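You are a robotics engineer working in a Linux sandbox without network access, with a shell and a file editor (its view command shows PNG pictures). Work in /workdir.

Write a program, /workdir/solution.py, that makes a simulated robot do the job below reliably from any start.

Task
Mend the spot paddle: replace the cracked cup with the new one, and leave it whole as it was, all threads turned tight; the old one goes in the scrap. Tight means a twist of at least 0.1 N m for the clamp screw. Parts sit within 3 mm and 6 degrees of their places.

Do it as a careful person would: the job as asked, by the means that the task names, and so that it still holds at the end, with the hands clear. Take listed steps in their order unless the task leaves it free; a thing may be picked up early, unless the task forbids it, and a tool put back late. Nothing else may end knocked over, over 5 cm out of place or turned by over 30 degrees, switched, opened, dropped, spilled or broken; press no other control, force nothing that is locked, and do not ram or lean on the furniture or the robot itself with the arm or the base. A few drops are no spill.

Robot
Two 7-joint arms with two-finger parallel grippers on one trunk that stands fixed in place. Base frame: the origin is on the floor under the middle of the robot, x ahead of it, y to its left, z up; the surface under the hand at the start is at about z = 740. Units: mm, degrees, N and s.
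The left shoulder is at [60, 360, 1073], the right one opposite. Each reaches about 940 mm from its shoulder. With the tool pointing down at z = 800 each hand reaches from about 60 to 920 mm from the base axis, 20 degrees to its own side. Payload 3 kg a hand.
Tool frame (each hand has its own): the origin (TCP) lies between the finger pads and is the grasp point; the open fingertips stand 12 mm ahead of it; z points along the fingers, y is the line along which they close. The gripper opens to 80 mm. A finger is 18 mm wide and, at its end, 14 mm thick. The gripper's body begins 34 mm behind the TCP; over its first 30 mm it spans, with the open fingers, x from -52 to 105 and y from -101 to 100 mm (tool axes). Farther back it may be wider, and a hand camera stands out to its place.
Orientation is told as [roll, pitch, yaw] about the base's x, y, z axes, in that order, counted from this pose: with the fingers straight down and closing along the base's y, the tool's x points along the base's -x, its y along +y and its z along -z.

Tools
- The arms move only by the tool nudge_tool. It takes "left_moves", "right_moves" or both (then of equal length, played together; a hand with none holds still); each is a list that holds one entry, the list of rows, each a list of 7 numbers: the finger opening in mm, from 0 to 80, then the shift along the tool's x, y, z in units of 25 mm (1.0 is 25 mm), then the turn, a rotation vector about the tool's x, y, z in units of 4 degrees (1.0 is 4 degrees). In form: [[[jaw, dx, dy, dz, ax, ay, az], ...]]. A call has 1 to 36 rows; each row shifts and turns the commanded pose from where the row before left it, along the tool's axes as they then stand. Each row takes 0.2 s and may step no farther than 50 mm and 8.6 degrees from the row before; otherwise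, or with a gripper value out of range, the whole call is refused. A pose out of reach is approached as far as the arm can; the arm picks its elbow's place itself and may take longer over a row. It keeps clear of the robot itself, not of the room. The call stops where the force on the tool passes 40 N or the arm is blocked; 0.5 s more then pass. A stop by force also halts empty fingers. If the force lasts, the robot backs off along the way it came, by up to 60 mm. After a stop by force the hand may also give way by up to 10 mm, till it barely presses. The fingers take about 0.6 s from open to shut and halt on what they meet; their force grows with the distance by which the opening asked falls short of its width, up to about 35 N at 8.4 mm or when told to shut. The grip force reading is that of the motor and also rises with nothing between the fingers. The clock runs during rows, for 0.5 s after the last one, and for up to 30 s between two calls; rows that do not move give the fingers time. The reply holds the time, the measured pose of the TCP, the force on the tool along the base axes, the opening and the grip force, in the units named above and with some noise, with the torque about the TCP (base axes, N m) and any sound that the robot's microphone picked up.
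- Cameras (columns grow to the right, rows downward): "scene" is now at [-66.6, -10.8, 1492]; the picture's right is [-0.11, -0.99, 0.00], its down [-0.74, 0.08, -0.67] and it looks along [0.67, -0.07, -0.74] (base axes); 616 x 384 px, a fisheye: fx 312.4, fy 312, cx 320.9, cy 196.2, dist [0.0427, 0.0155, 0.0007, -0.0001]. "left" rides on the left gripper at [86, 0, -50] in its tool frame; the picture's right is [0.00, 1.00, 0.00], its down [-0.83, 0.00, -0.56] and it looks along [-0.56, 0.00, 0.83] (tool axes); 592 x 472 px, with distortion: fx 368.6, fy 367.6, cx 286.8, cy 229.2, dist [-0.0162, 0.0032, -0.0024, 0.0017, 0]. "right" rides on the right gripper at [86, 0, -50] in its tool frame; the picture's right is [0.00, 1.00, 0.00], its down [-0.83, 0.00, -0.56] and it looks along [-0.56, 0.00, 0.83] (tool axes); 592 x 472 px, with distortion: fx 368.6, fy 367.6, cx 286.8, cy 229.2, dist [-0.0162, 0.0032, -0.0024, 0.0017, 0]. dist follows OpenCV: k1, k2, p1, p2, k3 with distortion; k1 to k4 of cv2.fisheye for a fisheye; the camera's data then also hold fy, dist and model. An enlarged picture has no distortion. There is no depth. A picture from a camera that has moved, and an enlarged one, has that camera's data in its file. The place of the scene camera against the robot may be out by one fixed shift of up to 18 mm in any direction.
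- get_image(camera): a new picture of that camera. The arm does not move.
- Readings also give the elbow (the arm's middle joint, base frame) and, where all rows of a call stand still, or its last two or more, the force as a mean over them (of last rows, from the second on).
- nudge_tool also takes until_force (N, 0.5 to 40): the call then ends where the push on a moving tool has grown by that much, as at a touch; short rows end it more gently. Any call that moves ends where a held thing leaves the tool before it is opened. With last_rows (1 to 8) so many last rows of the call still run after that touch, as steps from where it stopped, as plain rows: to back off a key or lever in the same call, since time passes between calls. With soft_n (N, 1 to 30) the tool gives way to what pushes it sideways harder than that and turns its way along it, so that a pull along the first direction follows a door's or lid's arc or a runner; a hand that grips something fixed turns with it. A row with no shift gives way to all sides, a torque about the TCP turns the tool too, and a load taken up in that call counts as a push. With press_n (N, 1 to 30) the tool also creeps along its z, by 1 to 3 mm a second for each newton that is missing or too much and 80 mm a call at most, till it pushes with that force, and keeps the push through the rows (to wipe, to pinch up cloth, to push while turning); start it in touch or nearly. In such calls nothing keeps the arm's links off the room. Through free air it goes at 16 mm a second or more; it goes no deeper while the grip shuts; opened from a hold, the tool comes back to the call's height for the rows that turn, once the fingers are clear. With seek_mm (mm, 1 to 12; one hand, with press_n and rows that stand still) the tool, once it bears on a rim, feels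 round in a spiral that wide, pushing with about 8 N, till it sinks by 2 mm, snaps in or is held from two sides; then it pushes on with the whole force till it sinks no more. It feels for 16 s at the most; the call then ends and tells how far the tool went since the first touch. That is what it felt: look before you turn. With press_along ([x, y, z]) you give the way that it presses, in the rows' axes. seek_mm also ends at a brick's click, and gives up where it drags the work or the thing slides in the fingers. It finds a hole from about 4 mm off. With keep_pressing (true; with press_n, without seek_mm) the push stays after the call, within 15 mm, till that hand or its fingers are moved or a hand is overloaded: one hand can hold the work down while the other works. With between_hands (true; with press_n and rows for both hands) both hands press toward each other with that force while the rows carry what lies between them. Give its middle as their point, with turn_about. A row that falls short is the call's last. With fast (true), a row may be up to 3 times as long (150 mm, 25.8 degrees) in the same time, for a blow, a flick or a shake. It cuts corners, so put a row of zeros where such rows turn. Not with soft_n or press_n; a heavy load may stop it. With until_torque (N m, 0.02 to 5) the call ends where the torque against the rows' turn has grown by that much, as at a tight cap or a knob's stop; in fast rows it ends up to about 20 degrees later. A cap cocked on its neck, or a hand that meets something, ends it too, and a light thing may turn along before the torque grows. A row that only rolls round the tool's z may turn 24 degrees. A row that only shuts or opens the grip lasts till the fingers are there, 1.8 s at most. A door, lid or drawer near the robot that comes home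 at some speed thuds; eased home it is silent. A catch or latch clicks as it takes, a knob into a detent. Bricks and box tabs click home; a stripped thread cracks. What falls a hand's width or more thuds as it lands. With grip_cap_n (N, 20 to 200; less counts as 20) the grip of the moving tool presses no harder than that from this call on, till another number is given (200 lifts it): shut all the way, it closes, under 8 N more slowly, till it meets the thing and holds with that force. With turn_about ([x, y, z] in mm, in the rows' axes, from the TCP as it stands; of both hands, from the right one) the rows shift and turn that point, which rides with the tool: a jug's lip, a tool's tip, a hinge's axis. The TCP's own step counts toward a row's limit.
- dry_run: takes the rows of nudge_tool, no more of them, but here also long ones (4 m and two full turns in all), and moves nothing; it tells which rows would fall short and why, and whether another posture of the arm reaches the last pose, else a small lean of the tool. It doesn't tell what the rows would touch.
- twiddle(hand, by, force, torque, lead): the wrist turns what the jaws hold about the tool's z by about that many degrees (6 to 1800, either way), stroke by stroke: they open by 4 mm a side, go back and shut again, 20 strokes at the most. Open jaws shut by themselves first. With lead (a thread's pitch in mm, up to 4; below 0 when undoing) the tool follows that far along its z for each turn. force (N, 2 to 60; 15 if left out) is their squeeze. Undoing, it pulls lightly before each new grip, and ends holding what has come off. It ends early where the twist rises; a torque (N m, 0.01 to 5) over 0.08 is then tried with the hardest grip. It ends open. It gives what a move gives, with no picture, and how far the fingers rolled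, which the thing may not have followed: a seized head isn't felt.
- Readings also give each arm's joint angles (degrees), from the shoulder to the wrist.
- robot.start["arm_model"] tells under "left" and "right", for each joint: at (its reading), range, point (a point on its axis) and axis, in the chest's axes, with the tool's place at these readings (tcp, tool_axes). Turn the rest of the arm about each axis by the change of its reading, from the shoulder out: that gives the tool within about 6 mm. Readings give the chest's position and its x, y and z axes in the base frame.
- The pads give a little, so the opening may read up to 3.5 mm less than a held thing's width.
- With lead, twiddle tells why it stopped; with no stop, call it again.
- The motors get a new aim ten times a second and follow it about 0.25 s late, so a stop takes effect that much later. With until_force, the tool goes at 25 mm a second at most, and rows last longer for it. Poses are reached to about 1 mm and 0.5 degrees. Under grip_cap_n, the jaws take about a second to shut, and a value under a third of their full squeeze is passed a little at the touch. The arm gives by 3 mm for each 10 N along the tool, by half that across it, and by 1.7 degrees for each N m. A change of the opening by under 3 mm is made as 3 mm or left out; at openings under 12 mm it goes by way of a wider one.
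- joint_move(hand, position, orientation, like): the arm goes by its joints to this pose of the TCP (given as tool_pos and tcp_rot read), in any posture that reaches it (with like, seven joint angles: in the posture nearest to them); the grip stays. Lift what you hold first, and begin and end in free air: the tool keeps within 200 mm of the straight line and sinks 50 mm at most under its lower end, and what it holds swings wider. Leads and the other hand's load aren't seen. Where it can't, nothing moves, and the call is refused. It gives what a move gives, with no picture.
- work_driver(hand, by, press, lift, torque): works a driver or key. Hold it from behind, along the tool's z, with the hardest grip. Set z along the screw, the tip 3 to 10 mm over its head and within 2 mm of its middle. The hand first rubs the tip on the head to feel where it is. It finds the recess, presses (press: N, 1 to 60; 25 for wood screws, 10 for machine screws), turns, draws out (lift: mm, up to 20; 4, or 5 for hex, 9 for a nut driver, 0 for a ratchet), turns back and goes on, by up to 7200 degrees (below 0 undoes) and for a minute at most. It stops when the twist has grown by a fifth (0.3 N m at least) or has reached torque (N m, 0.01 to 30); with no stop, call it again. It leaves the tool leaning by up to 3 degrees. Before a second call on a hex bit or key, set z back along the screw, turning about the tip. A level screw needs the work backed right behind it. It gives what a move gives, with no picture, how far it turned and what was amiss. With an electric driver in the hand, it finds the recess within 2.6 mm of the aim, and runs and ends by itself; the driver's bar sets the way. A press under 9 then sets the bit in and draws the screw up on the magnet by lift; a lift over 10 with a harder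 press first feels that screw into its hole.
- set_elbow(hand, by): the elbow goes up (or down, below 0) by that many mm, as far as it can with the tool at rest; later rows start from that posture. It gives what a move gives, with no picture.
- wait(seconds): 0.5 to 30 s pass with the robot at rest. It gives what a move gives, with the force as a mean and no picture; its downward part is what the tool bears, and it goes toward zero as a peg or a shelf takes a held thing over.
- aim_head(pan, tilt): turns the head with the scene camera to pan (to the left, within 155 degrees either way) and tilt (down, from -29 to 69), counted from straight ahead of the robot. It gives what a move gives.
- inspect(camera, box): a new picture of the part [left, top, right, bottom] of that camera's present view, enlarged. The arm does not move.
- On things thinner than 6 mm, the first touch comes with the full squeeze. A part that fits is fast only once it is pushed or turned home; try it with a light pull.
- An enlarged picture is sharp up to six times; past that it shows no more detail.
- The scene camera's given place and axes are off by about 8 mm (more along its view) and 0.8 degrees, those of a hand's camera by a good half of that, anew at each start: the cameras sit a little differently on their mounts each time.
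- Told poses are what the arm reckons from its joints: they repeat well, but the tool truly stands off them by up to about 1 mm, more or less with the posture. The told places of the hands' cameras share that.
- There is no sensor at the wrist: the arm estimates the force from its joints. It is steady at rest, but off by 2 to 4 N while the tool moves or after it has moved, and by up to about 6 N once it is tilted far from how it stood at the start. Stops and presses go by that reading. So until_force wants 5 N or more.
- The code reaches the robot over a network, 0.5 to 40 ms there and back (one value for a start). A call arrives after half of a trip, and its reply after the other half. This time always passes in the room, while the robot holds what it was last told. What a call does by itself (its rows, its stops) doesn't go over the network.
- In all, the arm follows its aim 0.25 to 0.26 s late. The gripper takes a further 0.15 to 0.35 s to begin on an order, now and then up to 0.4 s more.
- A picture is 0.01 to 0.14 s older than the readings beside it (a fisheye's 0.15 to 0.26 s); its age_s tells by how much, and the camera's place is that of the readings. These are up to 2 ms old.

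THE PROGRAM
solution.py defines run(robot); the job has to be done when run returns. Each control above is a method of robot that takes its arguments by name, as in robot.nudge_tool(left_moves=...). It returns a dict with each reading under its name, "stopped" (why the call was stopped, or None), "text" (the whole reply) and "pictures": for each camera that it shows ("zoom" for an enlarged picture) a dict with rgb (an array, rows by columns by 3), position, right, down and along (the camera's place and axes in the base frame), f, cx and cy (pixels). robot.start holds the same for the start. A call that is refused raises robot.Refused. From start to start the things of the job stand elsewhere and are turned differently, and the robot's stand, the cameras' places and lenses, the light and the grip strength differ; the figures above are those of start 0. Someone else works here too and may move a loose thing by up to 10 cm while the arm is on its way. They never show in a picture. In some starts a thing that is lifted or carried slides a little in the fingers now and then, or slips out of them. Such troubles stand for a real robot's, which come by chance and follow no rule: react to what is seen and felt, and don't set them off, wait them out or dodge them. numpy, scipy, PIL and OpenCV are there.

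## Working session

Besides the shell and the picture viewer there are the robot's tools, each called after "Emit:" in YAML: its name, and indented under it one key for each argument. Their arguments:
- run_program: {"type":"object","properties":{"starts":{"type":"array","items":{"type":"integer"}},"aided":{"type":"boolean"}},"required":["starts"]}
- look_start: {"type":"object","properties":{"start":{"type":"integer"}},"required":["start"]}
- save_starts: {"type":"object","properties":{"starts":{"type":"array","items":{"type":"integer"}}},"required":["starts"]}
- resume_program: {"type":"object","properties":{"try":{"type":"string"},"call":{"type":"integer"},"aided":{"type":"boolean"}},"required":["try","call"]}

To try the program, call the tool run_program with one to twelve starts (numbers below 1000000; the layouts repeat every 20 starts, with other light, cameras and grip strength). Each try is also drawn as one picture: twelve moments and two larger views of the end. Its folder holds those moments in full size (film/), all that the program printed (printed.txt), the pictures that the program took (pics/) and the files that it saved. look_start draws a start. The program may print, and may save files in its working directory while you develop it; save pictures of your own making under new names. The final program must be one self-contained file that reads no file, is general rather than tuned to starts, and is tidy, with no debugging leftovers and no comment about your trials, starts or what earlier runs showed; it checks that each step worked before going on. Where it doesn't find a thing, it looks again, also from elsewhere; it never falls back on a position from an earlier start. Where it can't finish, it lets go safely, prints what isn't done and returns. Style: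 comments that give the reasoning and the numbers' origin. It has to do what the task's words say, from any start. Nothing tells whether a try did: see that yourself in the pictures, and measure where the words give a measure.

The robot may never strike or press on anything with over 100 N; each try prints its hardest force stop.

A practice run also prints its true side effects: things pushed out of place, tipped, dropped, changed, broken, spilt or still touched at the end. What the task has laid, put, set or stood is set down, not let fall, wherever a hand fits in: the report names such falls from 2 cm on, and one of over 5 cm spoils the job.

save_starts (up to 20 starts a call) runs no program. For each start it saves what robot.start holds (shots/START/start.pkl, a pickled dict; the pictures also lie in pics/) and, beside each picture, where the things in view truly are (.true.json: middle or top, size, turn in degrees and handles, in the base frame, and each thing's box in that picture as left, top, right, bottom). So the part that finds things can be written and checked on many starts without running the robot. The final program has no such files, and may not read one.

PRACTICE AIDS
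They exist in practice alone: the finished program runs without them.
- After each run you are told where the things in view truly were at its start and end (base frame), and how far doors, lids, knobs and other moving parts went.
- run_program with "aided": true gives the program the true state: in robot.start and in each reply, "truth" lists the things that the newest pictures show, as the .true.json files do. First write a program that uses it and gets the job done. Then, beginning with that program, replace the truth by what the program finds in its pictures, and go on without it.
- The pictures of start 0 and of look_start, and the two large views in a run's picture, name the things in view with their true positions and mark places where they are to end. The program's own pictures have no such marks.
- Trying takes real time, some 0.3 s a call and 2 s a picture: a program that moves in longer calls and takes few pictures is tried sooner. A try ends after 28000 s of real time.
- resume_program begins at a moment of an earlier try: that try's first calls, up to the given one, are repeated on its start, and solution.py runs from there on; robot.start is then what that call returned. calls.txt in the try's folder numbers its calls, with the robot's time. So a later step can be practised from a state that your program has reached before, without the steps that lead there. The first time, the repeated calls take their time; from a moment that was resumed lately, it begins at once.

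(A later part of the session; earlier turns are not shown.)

```bash
cd /workdir && grep -v "^  " runs/028_start123/log.txt | cut -c1-200
```

```text
> calibrate right
> calibrate left
SEEK v1 scrap tray (array([ 524.8, -141.7,  746.7,   -0. ,    0. ,  -90.3]), [0.73, 0.91], 'ERR [-0.2 -1.6 -1. ] yaw 89.7 tilt 0/0') 0.8
FIT v2 scrap tray True 0.64 0.91 at [ 523.6 -140.8  748.    -0.1    0.   -90.3]  ERR [-1.3 -0.8  0.3] yaw 89.7 tilt 0/0
SEEK v3 new cup (array([564.9, 144.1, 769. ,  -0.1,  -0.3,   6.7]), [0.86, 0.99], 'ERR [ 1.3  0.4 -2.1] yaw -0.4 tilt 0/0') 0.6
FIT v4 new cup True 0.87 0.99 at [563.3 143.5 770.7   0.   -0.    6.8]  ERR [-0.5 -0.3 -0.2] yaw -0.2 tilt 0/0
> bring left screw cover board [-122.  190.    8.    0.    0.    0.]
FIT v5 carrier True 0.90 0.90 at [404.9  -0.2 747.9   0.   -0.1  -0.2] moved [-0.   0.1 -0.1  0.  -0.1 -0. ] ERR [-0.2 -0.1 -0.6] yaw -0.2 tilt 0/0
> pick left screw cover [  0.    0.   14.  127.3 127.3   0. ]
> put left board [-122.  190.    8.    0.    0.    0.]
HELD v6 screw cover [0.9, 0.91, 0.92] [ 0.1  0.  -0.3 -0.  -0.2 -0.2] ERR [-0.2 -0.6 -0.3] yaw -0.4 tilt 0/0
FIT v7 screw cover True 0.91 0.76 at [311.2 190.3 755.9  -0.    0.    0.5] moved [-2.1  0.3  0.1 -0.   0.   0.6] ERR [ 0.2 -0.7 -0.1] yaw -0.5 tilt 0/0
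> spin left screw -1 21
> straddle left screw 50
FIT v8 carrier True 0.89 0.81 at [404.6   1.  748.    0.1  -0.1  -0.2] moved [-0.2  1.2  0.1  0.1 -0.  -0. ] ERR [-0.4  1.  -0.5] yaw -0.2 tilt 0/0
> bring right left screw stand [ 0.  22.5 25.   0.   0.   0. ]
FIT v9 carrier True 0.87 0.83 at [404.5   0.3 747.9   0.1   0.   -0.1] moved [-0.2 -0.7 -0.2 -0.   0.1  0.1] ERR [-0.5 -0.7 -0.6] yaw -0.1 tilt 0/0
> pick right left screw [   0.     0.     9.5  127.3 -127.3   -0. ]
> put right stand [ 0.  22.5 25.   0.   0.   0. ]
HELD v10 left screw [0.81, 0.78, 0.69] [ 0.  -0.3  0.3  0.3  0.3 -0. ] ERR [-0.6  0.1  0.6] yaw -38.1 tilt 1/0
FIT v11 stand True 0.95 1.00 at [ 364.5 -157.8  747.9   -0.     0.    -0.1] moved [-0.1 -0.2  0.  -0.   0.  -0. ] 
FIT v12 left screw True 0.58 1.00 at [ 365.5 -134.3  772.9   -0.     0.    -0.1] moved [ 0.9  1.   0.  -0.   0.   0. ] ERR [0.5 0.7 0.5] yaw -38.1 tilt 0/0
> spin right screw -1 21
> straddle right screw 50
FIT v13 carrier True 0.89 0.88 at [405.    0.7 748.1   0.   -0.1  -0.1] moved [ 0.5  0.4  0.2 -0.1 -0.1  0. ] ERR [-0.1 -0.3 -0.4] yaw -0.1 tilt 0/0
> bring right right screw stand [  0.  -22.5  25.    0.    0.    0. ]
FIT v14 carrier True 0.87 0.92 at [404.4   0.1 747.9  -0.    0.1  -0.7] moved [-0.6 -0.6 -0.2 -0.1  0.2 -0.6] ERR [ 0.5  0.5 -0.5] yaw -0.7 tilt 0/0
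> pick right right screw [   0.     0.     9.5  127.3 -127.3   -0. ]
> put right stand [  0.  -22.5  25.    0.    0.    0. ]
HELD v15 right screw [0.78, 0.8, 0.7] [-0.  -0.4  0.1  0.4 -0.2 -0. ] ERR [-0.4 -0.4 -0.1] yaw -41.0 tilt 1/1
FIT v16 stand True 0.83 0.90 at [ 364.7 -158.   747.9    0.     0.    -0.1] moved [ 0.2 -0.2 -0.   0.  -0.   0. ] 
FIT v17 right screw True 0.79 1.00 at [ 365.7 -180.4  772.9    0.     0.    -0.1] moved [ 1.   0.1 -0.   0.   0.  -0. ] ERR [-0.3 -0.4  0.5] yaw -41.1 tilt 0/0
> bring left clamp bar board [-65. 190.   8.   0.   0.   0.]
FIT v18 carrier True 0.77 0.88 at [404.1  -0.3 747.9   0.    0.1  -0.7] moved [-0.3 -0.4  0.   0.  -0.  -0. ] ERR [ 0.1  0.1 -0.5] yaw -0.7 tilt 0/0
> pick left clamp bar [  0.    0.   16.5 127.3 127.3   0. ]
> put left board [-65. 190.   8.   0.   0.   0.]
HELD v19 clamp bar [0.74, 0.73, 0.77] [-0.3  0.   0.1  0.   0.3  0. ] ERR [ 0.2 -0.1 -0.4] yaw -0.3 tilt 0/0
FIT v20 clamp bar True 0.89 0.86 at [370.3 189.7 755.9  -0.1   0.   -0.3] moved [ 0.  -0.1 -0.  -0.1  0.  -0.2] ERR [ 0.3 -0.3  0.4] yaw -0.3 tilt 0/0
> bring left pad strip board [ 70. -10.  -0.   0.   0.   0.]
FIT v21 carrier True 0.78 0.92 at [404.3  -0.1 747.8   0.   -0.1  -0.7] moved [ 0.2  0.2 -0.1  0.  -0.1  0. ] ERR [ 0.3  0.2 -0.6] yaw -0.7 tilt 0/0
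> pick left pad strip [  0.  -46.   12.9 127.3 127.3   0. ]
!! Trying again: the fingers missed the pad strip.
FIT v22 pad strip True 0.93 1.00 at [404.7   0.5 791.9  -0.1  -0.1  -0.2] moved [ 0.4  0.6  0.1 -0.1 -0.   0.5] ERR [0.6 0.5 0.4] yaw -0.2 tilt 0/0
> pick left pad strip [  0.  -46.   12.9 127.3 127.3   0. ]
!! Trying again: the fingers missed the pad strip.
FIT v23 pad strip True 0.92 1.00 at [404.2   0.8 792.   -0.2  -0.1   0.1] moved [-0.5  0.3  0.  -0.1 -0.   0.3] ERR [ 0.2 -0.2  0.5] yaw 0.1 tilt 0/0
> pick left pad strip [  0.  -46.   12.9 127.3 127.3   0. ]
!! Trying again: the fingers missed the pad strip.
FIT v24 pad strip True 0.97 1.00 at [404.4   0.8 792.   -0.2  -0.1   0.4] moved [ 0.3 -0.   0.  -0.   0.   0.2] ERR [ 0.4 -0.2  0.5] yaw 0.4 tilt 0/0
> pick left pad strip [  0.  -46.   12.9 127.3 127.3   0. ]
> put left board [ 70. -10.  -0.   0.   0.   0.]
HELD v25 pad strip [0.9, 0.86, 0.9] [-0.   0.1 -1.4 -0.   0.7  0.6] ERR [ 0.3 -0.1 -0.2] yaw -0.3 tilt 1/1
FIT v26 pad strip True 0.94 1.00 at [505.1 -10.3 748.1  -0.1  -0.   -0.1] moved [ 0.2  0.1  0.2 -0.1 -0.   0. ] ERR [ 0.1 -0.3  0.6] yaw -0.1 tilt 0/0
> bring right cracked cup scrap tray [41.   0.  26.7  0.   0.   0. ]
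FIT v27 carrier True 0.75 0.99 at [404.8  -0.6 747.9   0.    0.   -0.4] moved [ 0.5 -0.6  0.1 -0.   0.1  0.4] ERR [ 0.8 -0.5 -0.5] yaw -0.4 tilt 0/0
> pick right cracked cup [-55.   0.   6. 180.  -0.   0.]
> put right scrap tray [41.   0.  26.7  0.   0.   0. ]
HELD v28 cracked cup [0.84, 0.83, 0.83] [ 0.1 -0.4 -0.   0.1  0.1  0.3] ERR [-0.3 -0.2 -0.4] yaw -0.8 tilt 0/0
FIT v29 cracked cup True 0.81 0.89 at [ 524.3 -181.9  774.7    0.1    0.1  -90.2] moved [ 0.1  0.9 -0.1  0.   0.2  0.1] ERR [-0.5  0.1 -0.1] yaw -0.2 tilt 0/0
FIT v30 scrap tray True 0.75 0.51 at [ 524.8 -140.8  748.     0.    -0.   -90.3] moved [-0.1  1.1  0.   0.1  0.   0. ] ERR [-0.2 -0.8  0.4] yaw 89.7 tilt 0/0
> bring left new cup carrier [ 0.  0. 41.  0.  0.  0.]
FIT v31 new cup True 0.81 0.97 at [563.3 143.7 770.6  -0.1   0.3   6.9] moved [ 0.   0.1 -0.1 -0.1  0.3  0.1] ERR [-0.5 -0.3 -0. ] yaw -0.1 tilt 0/0
> pick left new cup [-55.   0.   6. 180.  -0.   0.]
> put left carrier [ 0.  0. 41.  0.  0.  0.]
HELD v32 new cup [0.89, 0.89, 0.89] [ 0.1  0.1  0.  -0.1 -0.3 -0.1] ERR [-0.7 -0.3  0.2] yaw -0.4 tilt 0/0
FIT v33 carrier True 0.66 1.00 at [404.5  -0.6 747.9   0.    0.1  -0.3] moved [-0.3  0.  -0.   0.   0.   0.1] ERR [ 0.5 -0.5 -0.5] yaw -0.3 tilt 0/0
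FIT v34 new cup True 0.84 0.90 at [404.9  -0.7 788.7   0.    0.1  -0.2] moved [ 0.3 -0.  -0.2 -0.   0.   0.1] ERR [-0.1 -0.6 -0.1] yaw -0.2 tilt 0/0
FIT v35 carrier True 0.78 0.92 at [404.4  -0.4 748.2  -0.    0.   -0.2] moved [-0.1  0.3  0.3 -0.1 -0.1  0.1] ERR [ 0.4 -0.3 -0.3] yaw -0.2 tilt 0/0
> bring left pad strip carrier [ 0.  0. 44.  0.  0.  0.]
FIT v36 pad strip True 0.96 1.00 at [504.9 -10.  748.1  -0.1   0.   -0.1] moved [-0.2  0.4 -0.  -0.   0.  -0. ] ERR [-0.1  0.   0.6] yaw -0.1 tilt 0/0
> pick left pad strip [  0.  -46.   12.9 127.3 127.3   0. ]
> put left carrier [ 0.  0. 44.  0.  0.  0.]
HELD v37 pad strip [0.91, 0.91, 0.91] [ 0.2  0.  -0.4 -0.  -0.4  0. ] ERR [ 0.3 -0.5 -0.6] yaw -0.2 tilt 1/1
FIT v38 carrier True 0.82 0.67 at [404.4  -0.4 748.    0.   -0.   -0.2] moved [ 0.  -0.  -0.2  0.  -0.  -0. ] ERR [ 0.4 -0.3 -0.5] yaw -0.2 tilt 0/0
FIT v39 pad strip True 0.93 1.00 at [404.5  -0.4 792.   -0.2  -0.   -0.1] moved [ 0.  -0.   0.  -0.2  0.   0.1] ERR [ 0.5 -0.4  0.5] yaw -0.1 tilt 0/0
FIT v40 carrier True 0.77 0.83 at [404.6  -0.5 747.8   0.    0.1  -0.3] moved [ 0.2 -0.2 -0.2 -0.   0.1 -0.1] ERR [ 0.6 -0.4 -0.6] yaw -0.3 tilt 0/0
> bring left clamp bar carrier [ 0.  0. 49.  0.  0.  0.]
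FIT v41 clamp bar True 0.91 0.86 at [370.3 189.8 755.8  -0.2   0.   -0.3] moved [ 0.   0.1 -0.  -0.1  0.   0. ] ERR [ 0.3 -0.2  0.3] yaw -0.3 tilt 0/0
> pick left clamp bar [  0.    0.   16.5 127.3 127.3   0. ]
> put left carrier [ 0.  0. 49.  0.  0.  0.]
HELD v42 clamp bar [0.74, 0.74, 0.74] [0.1 0.1 0.2 0.  0.1 0. ] ERR [-0.6 -0.3  0.6] yaw -0.2 tilt 0/0
FIT v43 carrier True 0.79 0.84 at [404.4  -0.  748.    0.1   0.   -0.2] moved [-0.2  0.5  0.2  0.1 -0.   0.1] ERR [ 0.4  0.  -0.4] yaw -0.2 tilt 0/0
FIT v44 clamp bar True 0.91 1.00 at [404.4   0.1 797.1  -0.1   0.   -0.2] moved [-0.   0.2  0.1 -0.1  0.  -0. ] ERR [-0.5  0.1  0.6] yaw -0.2 tilt 0/0
FIT v45 carrier True 0.75 0.78 at [404.   -0.2 748.1  -0.   -0.   -0.2] moved [-0.4 -0.2  0.1 -0.1 -0.  -0.1] ERR [ 0.  -0.1 -0.3] yaw -0.2 tilt 0/0
> bring right left screw carrier [ 0. 36. 62.  0.  0.  0.]
FIT v46 stand True 0.77 0.96 at [ 364.7 -157.6  747.9   -0.     0.    -0.2] moved [ 0.   0.4  0.  -0.  -0.  -0. ] 
> pick right left screw [   0.     0.    12.7  127.3 -127.3   -0. ]
!! Trying again: the fingers missed the left screw.
FIT v47 left screw True 0.68 1.00 at [ 365.3 -134.9  772.9    0.     0.    -0.2] moved [0.5 0.3 0.  0.  0.  0. ] ERR [0.3 0.1 0.5] yaw -38.2 tilt 0/0
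> pick right left screw [   0.     0.    12.7  127.3 -127.3   -0. ]
!! Trying again: the fingers missed the left screw.
FIT v48 left screw True 0.68 1.00 at [ 365.2 -134.8  772.9    0.     0.    -0.2] moved [-0.1  0.1 -0.   0.   0.   0. ] ERR [0.2 0.2 0.5] yaw -38.2 tilt 0/0
> pick right left screw [   0.     0.    12.7  127.3 -127.3   -0. ]
!! Trying again: the fingers missed the left screw.
FIT v49 left screw True 0.70 1.00 at [ 365.  -134.9  772.9    0.     0.    -0.1] moved [-0.1 -0.  -0.   0.   0.   0. ] ERR [0.  0.1 0.5] yaw -38.1 tilt 0/0
> pick right left screw [   0.     0.    12.7  127.3 -127.3   -0. ]
!! Trying again: the fingers missed the left screw.
FIT v50 left screw True 0.72 1.00 at [ 365.2 -134.9  772.9    0.     0.    -0.1] moved [ 0.2 -0.   0.   0.   0.   0. ] ERR [0.2 0.1 0.5] yaw -38.1 tilt 0/0
> pick right left screw [   0.     0.    12.7  127.3 -127.3   -0. ]
!! Trying again: the fingers missed the left screw.
FIT v51 left screw True 0.77 1.00 at [ 365.3 -134.6  772.9    0.     0.    -0.1] moved [ 0.1  0.2  0.   0.  -0.   0. ] ERR [0.3 0.4 0.5] yaw -38.1 tilt 0/0
> pick right left screw [   0.     0.    12.7  127.3 -127.3   -0. ]
!! Trying again: the fingers missed the left screw.
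FIT v52 left screw True 0.68 1.00 at [ 365.5 -134.2  772.9    0.     0.    -0.1] moved [ 0.2  0.4  0.  -0.  -0.   0. ] ERR [0.5 0.8 0.5] yaw -38.1 tilt 0/0
> pick right left screw [   0.     0.    12.7  127.3 -127.3   -0. ]
> put right carrier [ 0. 36. 62.  0.  0.  0.]
HELD v53 left screw [0.78, 0.65, 0.67] [-0.  -0.4 -0.1 -0.1 -0.5 -0. ] ERR [-0.2  0.2 -0.8] yaw -38.0 tilt 1/0
FIT v54 carrier True 0.82 0.73 at [404.1  -0.2 747.7   0.1  -0.   -0.5] moved [ 0.1  0.1 -0.4  0.2 -0.  -0.3] ERR [ 0.1  0.  -0.7] yaw -0.5 tilt 0/0
FIT v55 left screw True 0.72 1.00 at [405.2  36.5 809.8   0.1  -0.   -0.5] moved [ 0.9  0.8  0.  -0.   0.  -0. ] ERR [1.3 0.5 0.4] yaw -26.5 tilt 0/0
FIT v56 carrier True 0.87 0.75 at [404.4  -0.3 747.9   0.1   0.   -0.5] moved [ 0.3 -0.1  0.1 -0.1  0.   0. ] ERR [ 0.4 -0.1 -0.6] yaw -0.5 tilt 0/0
> spin left screw 1 24
> straddle left screw 130
FIT v57 carrier True 0.85 0.94 at [404.4  -0.7 747.9   0.1  -0.1  -0.4] moved [ 0.  -0.4  0.   0.1 -0.1  0. ] ERR [ 0.4 -0.5 -0.6] yaw -0.4 tilt 0/0
> straddle left screw 130
FIT v58 carrier True 0.88 0.94 at [404.6  -0.2 747.7   0.1  -0.1  -0.3] moved [ 0.2  0.5 -0.2 -0.   0.   0.2] ERR [ 0.6 -0.1 -0.7] yaw -0.3 tilt 0/0
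> spin left screw 1 9
> straddle left screw 130
FIT v59 carrier True 0.83 0.94 at [404.5  -0.4 747.8   0.2  -0.2  -0.3] moved [-0.1 -0.2  0.1  0.  -0.1 -0.1] ERR [ 0.4 -0.3 -0.7] yaw -0.3 tilt 0/0
> spin left screw 1 9
> straddle left screw 130
FIT v60 carrier True 0.85 0.94 at [404.3  -0.3 747.9   0.1  -0.2  -0.1] moved [-0.2  0.1  0.  -0.  -0.   0.3] ERR [ 0.2 -0.3 -0.7] yaw -0.1 tilt 0/0
> bring right right screw carrier [  0. -36.  62.   0.   0.   0.]
FIT v61 stand True 0.82 0.92 at [ 365.1 -157.5  747.9    0.     0.    -0.1] moved [0.4 0.2 0.  0.  0.  0. ] 
> pick right right screw [   0.     0.    12.7  127.3 -127.3   -0. ]
> put right carrier [  0. -36.  62.   0.   0.   0.]
HELD v62 right screw [0.78, 0.76, 0.75] [-0.1 -0.4 -0.1 -0.1 -0.1 -0. ] ERR [0.2 0.3 0.2] yaw -40.2 tilt 0/1
FIT v63 carrier True 0.76 0.83 at [403.8   0.1 747.9  -0.   -0.1  -0. ] moved [-0.5  0.4  0.  -0.2  0.1  0. ] ERR [-0.2  0.2 -0.6] yaw -0.0 tilt 0/0
FIT v64 right screw True 0.75 1.00 at [403.3 -37.7 809.9  -0.   -0.1  -0. ] moved [-0.4 -1.9 -0.   0.   0.  -0. ] ERR [-0.7 -1.7  0.5] yaw -40.0 tilt 0/0
FIT v65 carrier True 0.81 0.88 at [403.4  -0.  747.8  -0.   -0.1  -0. ] moved [-0.4 -0.2 -0.   0.  -0.  -0. ] ERR [-0.6 -0.  -0.6] yaw -0.0 tilt 0/0
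> spin right screw 1 24
> straddle right screw 130
FIT v66 carrier True 0.83 0.87 at [404.   -0.6 747.9  -0.   -0.1  -0.1] moved [ 0.6 -0.5  0.1  0.  -0.1 -0. ] ERR [-0.1 -0.6 -0.5] yaw -0.1 tilt 0/0
> spin right screw 1 9
> straddle right screw 130
FIT v67 carrier True 0.82 0.89 at [403.6  -1.1 747.9  -0.   -0.   -0.5] moved [-0.4 -0.5 -0.   0.   0.1 -0.5] ERR [ 0.6  0.2 -0.6] yaw -0.5 tilt 0/0
> bring left screw cover carrier [ 0.  0. 59.  0.  0.  0.]
FIT v68 screw cover True 0.95 0.76 at [311.5 190.1 756.   -0.   -0.    0.5] moved [ 0.3 -0.1  0.1 -0.  -0.   0.1] ERR [ 0.5 -0.8 -0. ] yaw -0.5 tilt 0/0
> pick left screw cover [  0.    0.   14.  127.3 127.3   0. ]
> put left carrier [ 0.  0. 59.  0.  0.  0.]
HELD v69 screw cover [0.93, 0.92, 0.9] [-0.5  0.1 -0.3 -0.   0.1 -0. ] ERR [ 0.4  0.1 -0.2] yaw -0.4 tilt 0/0
FIT v70 carrier True 0.73 0.89 at [403.3  -1.8 747.8   0.   -0.   -0.4] moved [-0.3 -0.7 -0.1  0.   0.   0.1] ERR [ 0.3 -0.6 -0.6] yaw 0.6 tilt 0/0
FIT v71 screw cover True 0.99 0.76 at [403.   -1.8 806.8  -0.   -0.   -0.5] moved [-0.3 -0.  -0.  -0.   0.  -0.1] ERR [-0.  -0.8 -0.2] yaw -0.5 tilt 0/0
FIT v72 carrier True 0.79 0.80 at [403.   -1.6 748.    0.1   0.1  -0.7] moved [-0.3  0.2  0.2  0.   0.1 -0.3] ERR [ 0.1 -0.3 -0.4] yaw 0.3 tilt 0/0
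!! The paddle is mended.
```

```bash
cd /workdir && awk '/FIT v21/,/HELD v25/' runs/028_start123/log.txt | cut -c1-190; echo; awk '/FIT v46/,/FIT v48/' runs/028_start123/log.txt | cut -c1-190;  awk '/FIT v52/,/HELD v53/' runs/028_start123/log.txt | cut -c1-190
```

```text
FIT v21 carrier True 0.78 0.92 at [404.3  -0.1 747.8   0.   -0.1  -0.7] moved [ 0.2  0.2 -0.1  0.  -0.1  0. ] ERR [ 0.3  0.2 -0.6] yaw -0.7 tilt 0/0
> pick left pad strip [  0.  -46.   12.9 127.3 127.3   0. ]
  131 313.5 l [403.7, -46.1, 820.3] [-0.1, -0.1, -90.6] F[-2.5, -0.4, 0.8] gap 33.8 j7 -21.6  
  132 316.0 l [404.1, -45.6, 806.0] [0.0, -0.1, -90.6] F[-1.4, -1.7, 1.2] gap 33.8 j7 -20.4  
  133 316.7 l [404.2, -45.7, 807.5] [0.0, -0.1, -90.6] F[-1.9, -1.0, 0.7] gap 33.8 j7 -20.5  
  134 318.2 l [403.6, -45.5, 802.5] [0.0, -0.1, -90.6] F[-1.9, 0.2, 0.5] gap 33.8 j7 -20.0  
  135 318.9 l [403.8, -45.4, 803.6] [0.0, -0.1, -90.6] F[-2.3, 0.3, -0.3] gap 33.8 j7 -20.1  
  136 320.1 l [402.4, -45.6, 803.5] [-0.1, -0.1, -90.5] F[-4.9, 0.7, 0.2] gap 28.2 j7 -19.9  
!! Trying again: the fingers missed the pad strip.
  137 321.5 l [403.3, -45.4, 803.5] [0.1, 0.0, -90.8] F[-1.2, 0.4, 0.9] gap 34.2 j7 -20.0  
  138 322.8 l [403.4, -45.9, 833.8] [0.1, 0.0, -90.8] F[-0.7, -0.8, -1.1] gap 34.2 j7 -22.7  
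  139 324.1 l [403.5, -46.0, 850.0] [0.2, 0.0, -90.8] F[-1.1, -0.2, -1.5] gap 34.2 j7 -24.4  
FIT v22 pad strip True 0.93 1.00 at [404.7   0.5 791.9  -0.1  -0.1  -0.2] moved [ 0.4  0.6  0.1 -0.1 -0.   0.5] ERR [0.6 0.5 0.4] yaw -0.2 tilt 0/0
> pick left pad strip [  0.  -46.   12.9 127.3 127.3   0. ]
  141 325.6 l [403.9, -45.9, 820.7] [0.1, 0.0, -90.3] F[0.2, 1.4, 0.0] gap 34.2 j7 -21.3  
  142 328.1 l [404.5, -45.6, 806.9] [0.2, 0.0, -90.3] F[-0.5, 0.2, 0.2] gap 34.2 j7 -20.1  
  143 328.8 l [404.5, -45.5, 808.3] [0.2, 0.0, -90.3] F[-0.7, 0.6, -0.4] gap 34.2 j7 -20.2  
  144 330.3 l [404.2, -45.5, 802.9] [0.1, 0.0, -90.4] F[-0.9, -0.3, 0.4] gap 34.2 j7 -19.7  
  145 331.0 l [404.2, -45.5, 803.6] [0.2, 0.0, -90.3] F[-0.8, 0.1, -0.4] gap 34.2 j7 -19.8  
  146 332.1 l [402.4, -45.9, 803.2] [0.0, 0.0, -90.2] F[-3.6, -0.1, -0.8] gap 28.2 j7 -19.6  
!! Trying again: the fingers missed the pad strip.
  147 333.2 l [404.4, -45.4, 803.4] [0.0, 0.0, -90.2] F[-0.6, -0.3, 0.1] gap 34.2 j7 -19.8  
  148 334.6 l [404.5, -45.3, 833.8] [0.0, 0.0, -90.2] F[-0.9, -0.3, -0.8] gap 34.2 j7 -22.6  
  149 336.1 l [404.3, -45.1, 850.3] [0.0, 0.0, -90.2] F[-2.1, -0.1, -0.7] gap 34.2 j7 -24.2  
FIT v23 pad strip True 0.92 1.00 at [404.2   0.8 792.   -0.2  -0.1   0.1] moved [-0.5  0.3  0.  -0.1 -0.   0.3] ERR [ 0.2 -0.2  0.5] yaw 0.1 tilt 0/0
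> pick left pad strip [  0.  -46.   12.9 127.3 127.3   0. ]
  151 337.5 l [404.1, -45.1, 820.6] [0.0, 0.1, -89.7] F[-0.1, 0.6, 0.7] gap 34.2 j7 -21.0  
  152 340.0 l [404.4, -45.4, 806.8] [0.0, 0.1, -89.7] F[-0.6, -0.5, 0.8] gap 34.2 j7 -19.8  
  153 340.8 l [404.5, -45.3, 807.9] [0.0, 0.1, -89.7] F[-0.8, -0.4, 0.2] gap 34.2 j7 -19.9  
  154 342.3 l [403.8, -45.6, 802.4] [0.0, 0.1, -89.7] F[-1.2, 0.2, 1.3] gap 34.2 j7 -19.4  
  155 343.0 l [403.9, -45.7, 803.4] [0.0, 0.1, -89.7] F[-1.2, 0.0, 1.0] gap 34.2 j7 -19.5  
  156 344.1 l [403.0, -45.5, 803.5] [-0.1, 0.1, -89.5] F[-3.5, -0.4, 1.6] gap 28.2 j7 -19.3  
!! Trying again: the fingers missed the pad strip.
  157 345.2 l [404.3, -45.1, 803.5] [-0.1, -0.2, -89.8] F[-1.7, -0.6, 0.9] gap 34.2 j7 -19.8  
  158 346.5 l [404.4, -45.3, 833.8] [-0.1, -0.2, -89.8] F[-0.7, -0.6, -0.4] gap 34.2 j7 -22.5  
  159 348.1 l [404.6, -45.2, 849.8] [-0.1, -0.2, -89.8] F[-0.9, -0.4, -0.9] gap 34.2 j7 -24.1  
FIT v24 pad strip True 0.97 1.00 at [404.4   0.8 792.   -0.2  -0.1   0.4] moved [ 0.3 -0.   0.  -0.   0.   0.2] ERR [ 0.4 -0.2  0.5] yaw 0.4 tilt 0/0
> pick left pad strip [  0.  -46.   12.9 127.3 127.3   0. ]
  161 349.5 l [404.3, -45.1, 821.1] [-0.1, -0.2, -89.8] F[-1.1, 0.4, 1.2] gap 34.2 j7 -21.5  
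  162 352.0 l [404.9, -45.9, 807.1] [-0.1, -0.2, -89.8] F[-1.1, 1.0, 0.8] gap 34.2 j7 -20.3  
  163 352.7 l [404.9, -45.7, 808.4] [-0.1, -0.2, -89.8] F[-1.2, 1.0, 0.4] gap 34.2 j7 -20.3  
  164 354.2 l [404.0, -44.8, 802.9] [-0.1, -0.2, -89.8] F[-1.4, -1.0, 1.0] gap 34.3 j7 -19.8  
  165 354.9 l [405.1, -44.7, 803.6] [-0.1, -0.2, -89.8] F[-1.6, -0.9, 0.0] gap 34.3 j7 -20.0  
  166 355.9 l [405.4, -44.9, 804.8] [-0.1, -0.2, -89.8] F[-0.9, -0.2, 1.9] gap 21.2 j7 -20.1  
  167 357.6 l [404.3, -45.0, 833.9] [-0.1, -0.2, -89.8] F[-0.5, -0.4, -0.2] gap 21.2 j7 -22.6  
> put left board [ 70. -10.  -0.   0.   0.   0.]
  168 360.3 l [504.9, -55.5, 775.7] [0.2, 0.0, -89.9] F[-0.4, 0.4, 0.4] gap 21.2 j7 -27.3  
HELD v25 pad strip [0.9, 0.86, 0.9] [-0.   0.1 -1.4 -0.   0.7  0.6] ERR [ 0.3 -0.1 -0.2] yaw -0.3 tilt 1/1

FIT v46 stand True 0.77 0.96 at [ 364.7 -157.6  747.9   -0.     0.    -0.2] moved [ 0.   0.4  0.  -0.  -0.  -0. ] 
> pick right left screw [   0.     0.    12.7  127.3 -127.3   -0. ]
  249 486.6 r [365.2, -134.9, 801.1] [0.2, -0.2, 89.8] F[-0.1, 0.8, 0.5] gap 17.9 j7 -34.7  
  250 489.2 r [365.7, -135.2, 787.1] [0.2, -0.2, 89.8] F[0.3, 1.0, 0.5] gap 17.9 j7 -29.4  
  251 489.9 r [365.5, -134.9, 787.9] [0.2, -0.2, 89.8] F[0.5, 0.7, 0.0] gap 17.9 j7 -29.7  
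  252 491.4 r [364.7, -134.7, 783.1] [0.2, -0.2, 89.8] F[0.3, -0.3, 0.0] gap 17.9 j7 -28.1  
  253 492.1 r [364.8, -134.8, 784.0] [0.2, -0.2, 89.8] F[0.2, -0.2, -0.1] gap 17.9 j7 -28.4  
  254 493.2 r [365.1, -134.8, 784.1] [0.1, -0.2, 89.9] F[0.8, -0.3, 0.0] gap 17.2 j7 -28.5  
!! Trying again: the fingers missed the left screw.
  255 494.8 r [364.9, -134.8, 784.1] [0.1, -0.2, 90.0] F[-0.6, -0.5, -0.2] gap 18.0 j7 -28.5  
  256 496.1 r [364.6, -135.3, 814.9] [0.1, -0.2, 89.9] F[-1.1, -0.7, -0.9] gap 18.0 j7 -38.8  
  257 497.5 r [364.6, -135.2, 830.6] [0.1, -0.2, 90.0] F[-0.9, -0.1, -0.4] gap 18.0 j7 -45.7  
FIT v47 left screw True 0.68 1.00 at [ 365.3 -134.9  772.9    0.     0.    -0.2] moved [0.5 0.3 0.  0.  0.  0. ] ERR [0.3 0.1 0.5] yaw -38.2 tilt 0/0
> pick right left screw [   0.     0.    12.7  127.3 -127.3   -0. ]
  259 498.9 r [364.7, -134.5, 801.8] [0.1, -0.2, 90.0] F[-1.2, 0.2, 1.4] gap 18.0 j7 -33.7  
  260 501.4 r [365.3, -134.5, 787.5] [0.1, -0.2, 90.0] F[-0.7, -0.5, 1.0] gap 18.0 j7 -29.3  
  261 502.1 r [365.4, -134.6, 788.5] [0.1, -0.2, 90.0] F[-0.8, -0.1, 1.0] gap 18.0 j7 -29.5  
  262 503.6 r [365.0, -134.7, 783.2] [0.1, -0.2, 90.0] F[-0.3, -0.2, 0.7] gap 18.0 j7 -28.0  
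  263 504.4 r [365.1, -135.0, 784.5] [0.1, -0.2, 90.0] F[-0.1, 0.1, 1.0] gap 18.0 j7 -28.3  
  264 505.5 r [365.1, -135.0, 784.5] [0.1, -0.2, 90.0] F[0.1, 0.1, 1.1] gap 17.2 j7 -28.3  
!! Trying again: the fingers missed the left screw.
  265 507.0 r [365.0, -135.0, 784.5] [0.1, -0.2, 90.0] F[-0.1, 0.1, 1.1] gap 17.9 j7 -28.3  
  266 508.3 r [365.4, -135.3, 814.0] [0.1, -0.2, 90.0] F[-0.6, -1.6, -0.1] gap 17.9 j7 -38.3  
  267 509.9 r [364.6, -134.5, 830.9] [0.1, -0.2, 90.0] F[-1.1, 0.2, -0.5] gap 17.9 j7 -45.4  
FIT v48 left screw True 0.68 1.00 at [ 365.2 -134.8  772.9    0.     0.    -0.2] moved [-0.1  0.1 -0.   0.   0.   0. ] ERR [0.2 0.2 0.5] yaw -38.2 tilt 0/0
FIT v52 left screw True 0.68 1.00 at [ 365.5 -134.2  772.9    0.     0.    -0.1] moved [ 0.2  0.4  0.  -0.  -0.   0. ] ERR [0.5 0.8 0.5] yaw -38.1 tilt 0/0
> pick right left screw [   0.     0.    12.7  127.3 -127.3   -0. ]
  309 560.2 r [365.4, -133.3, 802.2] [0.0, -0.1, 90.0] F[-2.5, 0.3, 2.0] gap 18.0 j7 -30.3  
  310 562.7 r [365.5, -133.7, 788.0] [0.0, -0.1, 90.0] F[-1.0, 0.3, 1.8] gap 18.0 j7 -24.4  
  311 563.4 r [365.3, -133.8, 788.8] [0.0, -0.1, 90.0] F[-1.0, 0.6, 1.4] gap 18.0 j7 -24.8  
  312 564.9 r [365.8, -133.7, 785.3] [0.0, -0.1, 90.0] F[-2.0, -1.7, 9.4] gap 18.4 j7 -23.8  
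  313 565.9 r [365.6, -133.6, 786.3] [0.0, -0.1, 90.0] F[-0.7, 0.5, 1.6] gap 18.0 j7 -24.1  
  314 567.0 r [365.7, -133.6, 786.3] [0.0, -0.1, 90.0] F[-0.6, 0.6, 1.6] gap 9.4 j7 -24.1  
  315 568.7 r [365.3, -134.0, 815.6] [0.0, -0.1, 90.0] F[0.3, 0.1, 0.8] gap 9.4 j7 -34.7  
> put right carrier [ 0. 36. 62.  0.  0.  0.]
  316 571.6 r [404.1, 37.1, 858.1] [0.0, 0.1, 90.0] F[0.2, -1.1, 0.0] gap 9.2 j7 -20.3  
HELD v53 left screw [0.78, 0.65, 0.67] [-0.  -0.4 -0.1 -0.1 -0.5 -0. ] ERR [-0.2  0.2 -0.8] yaw -38.0 tilt 1/0
```

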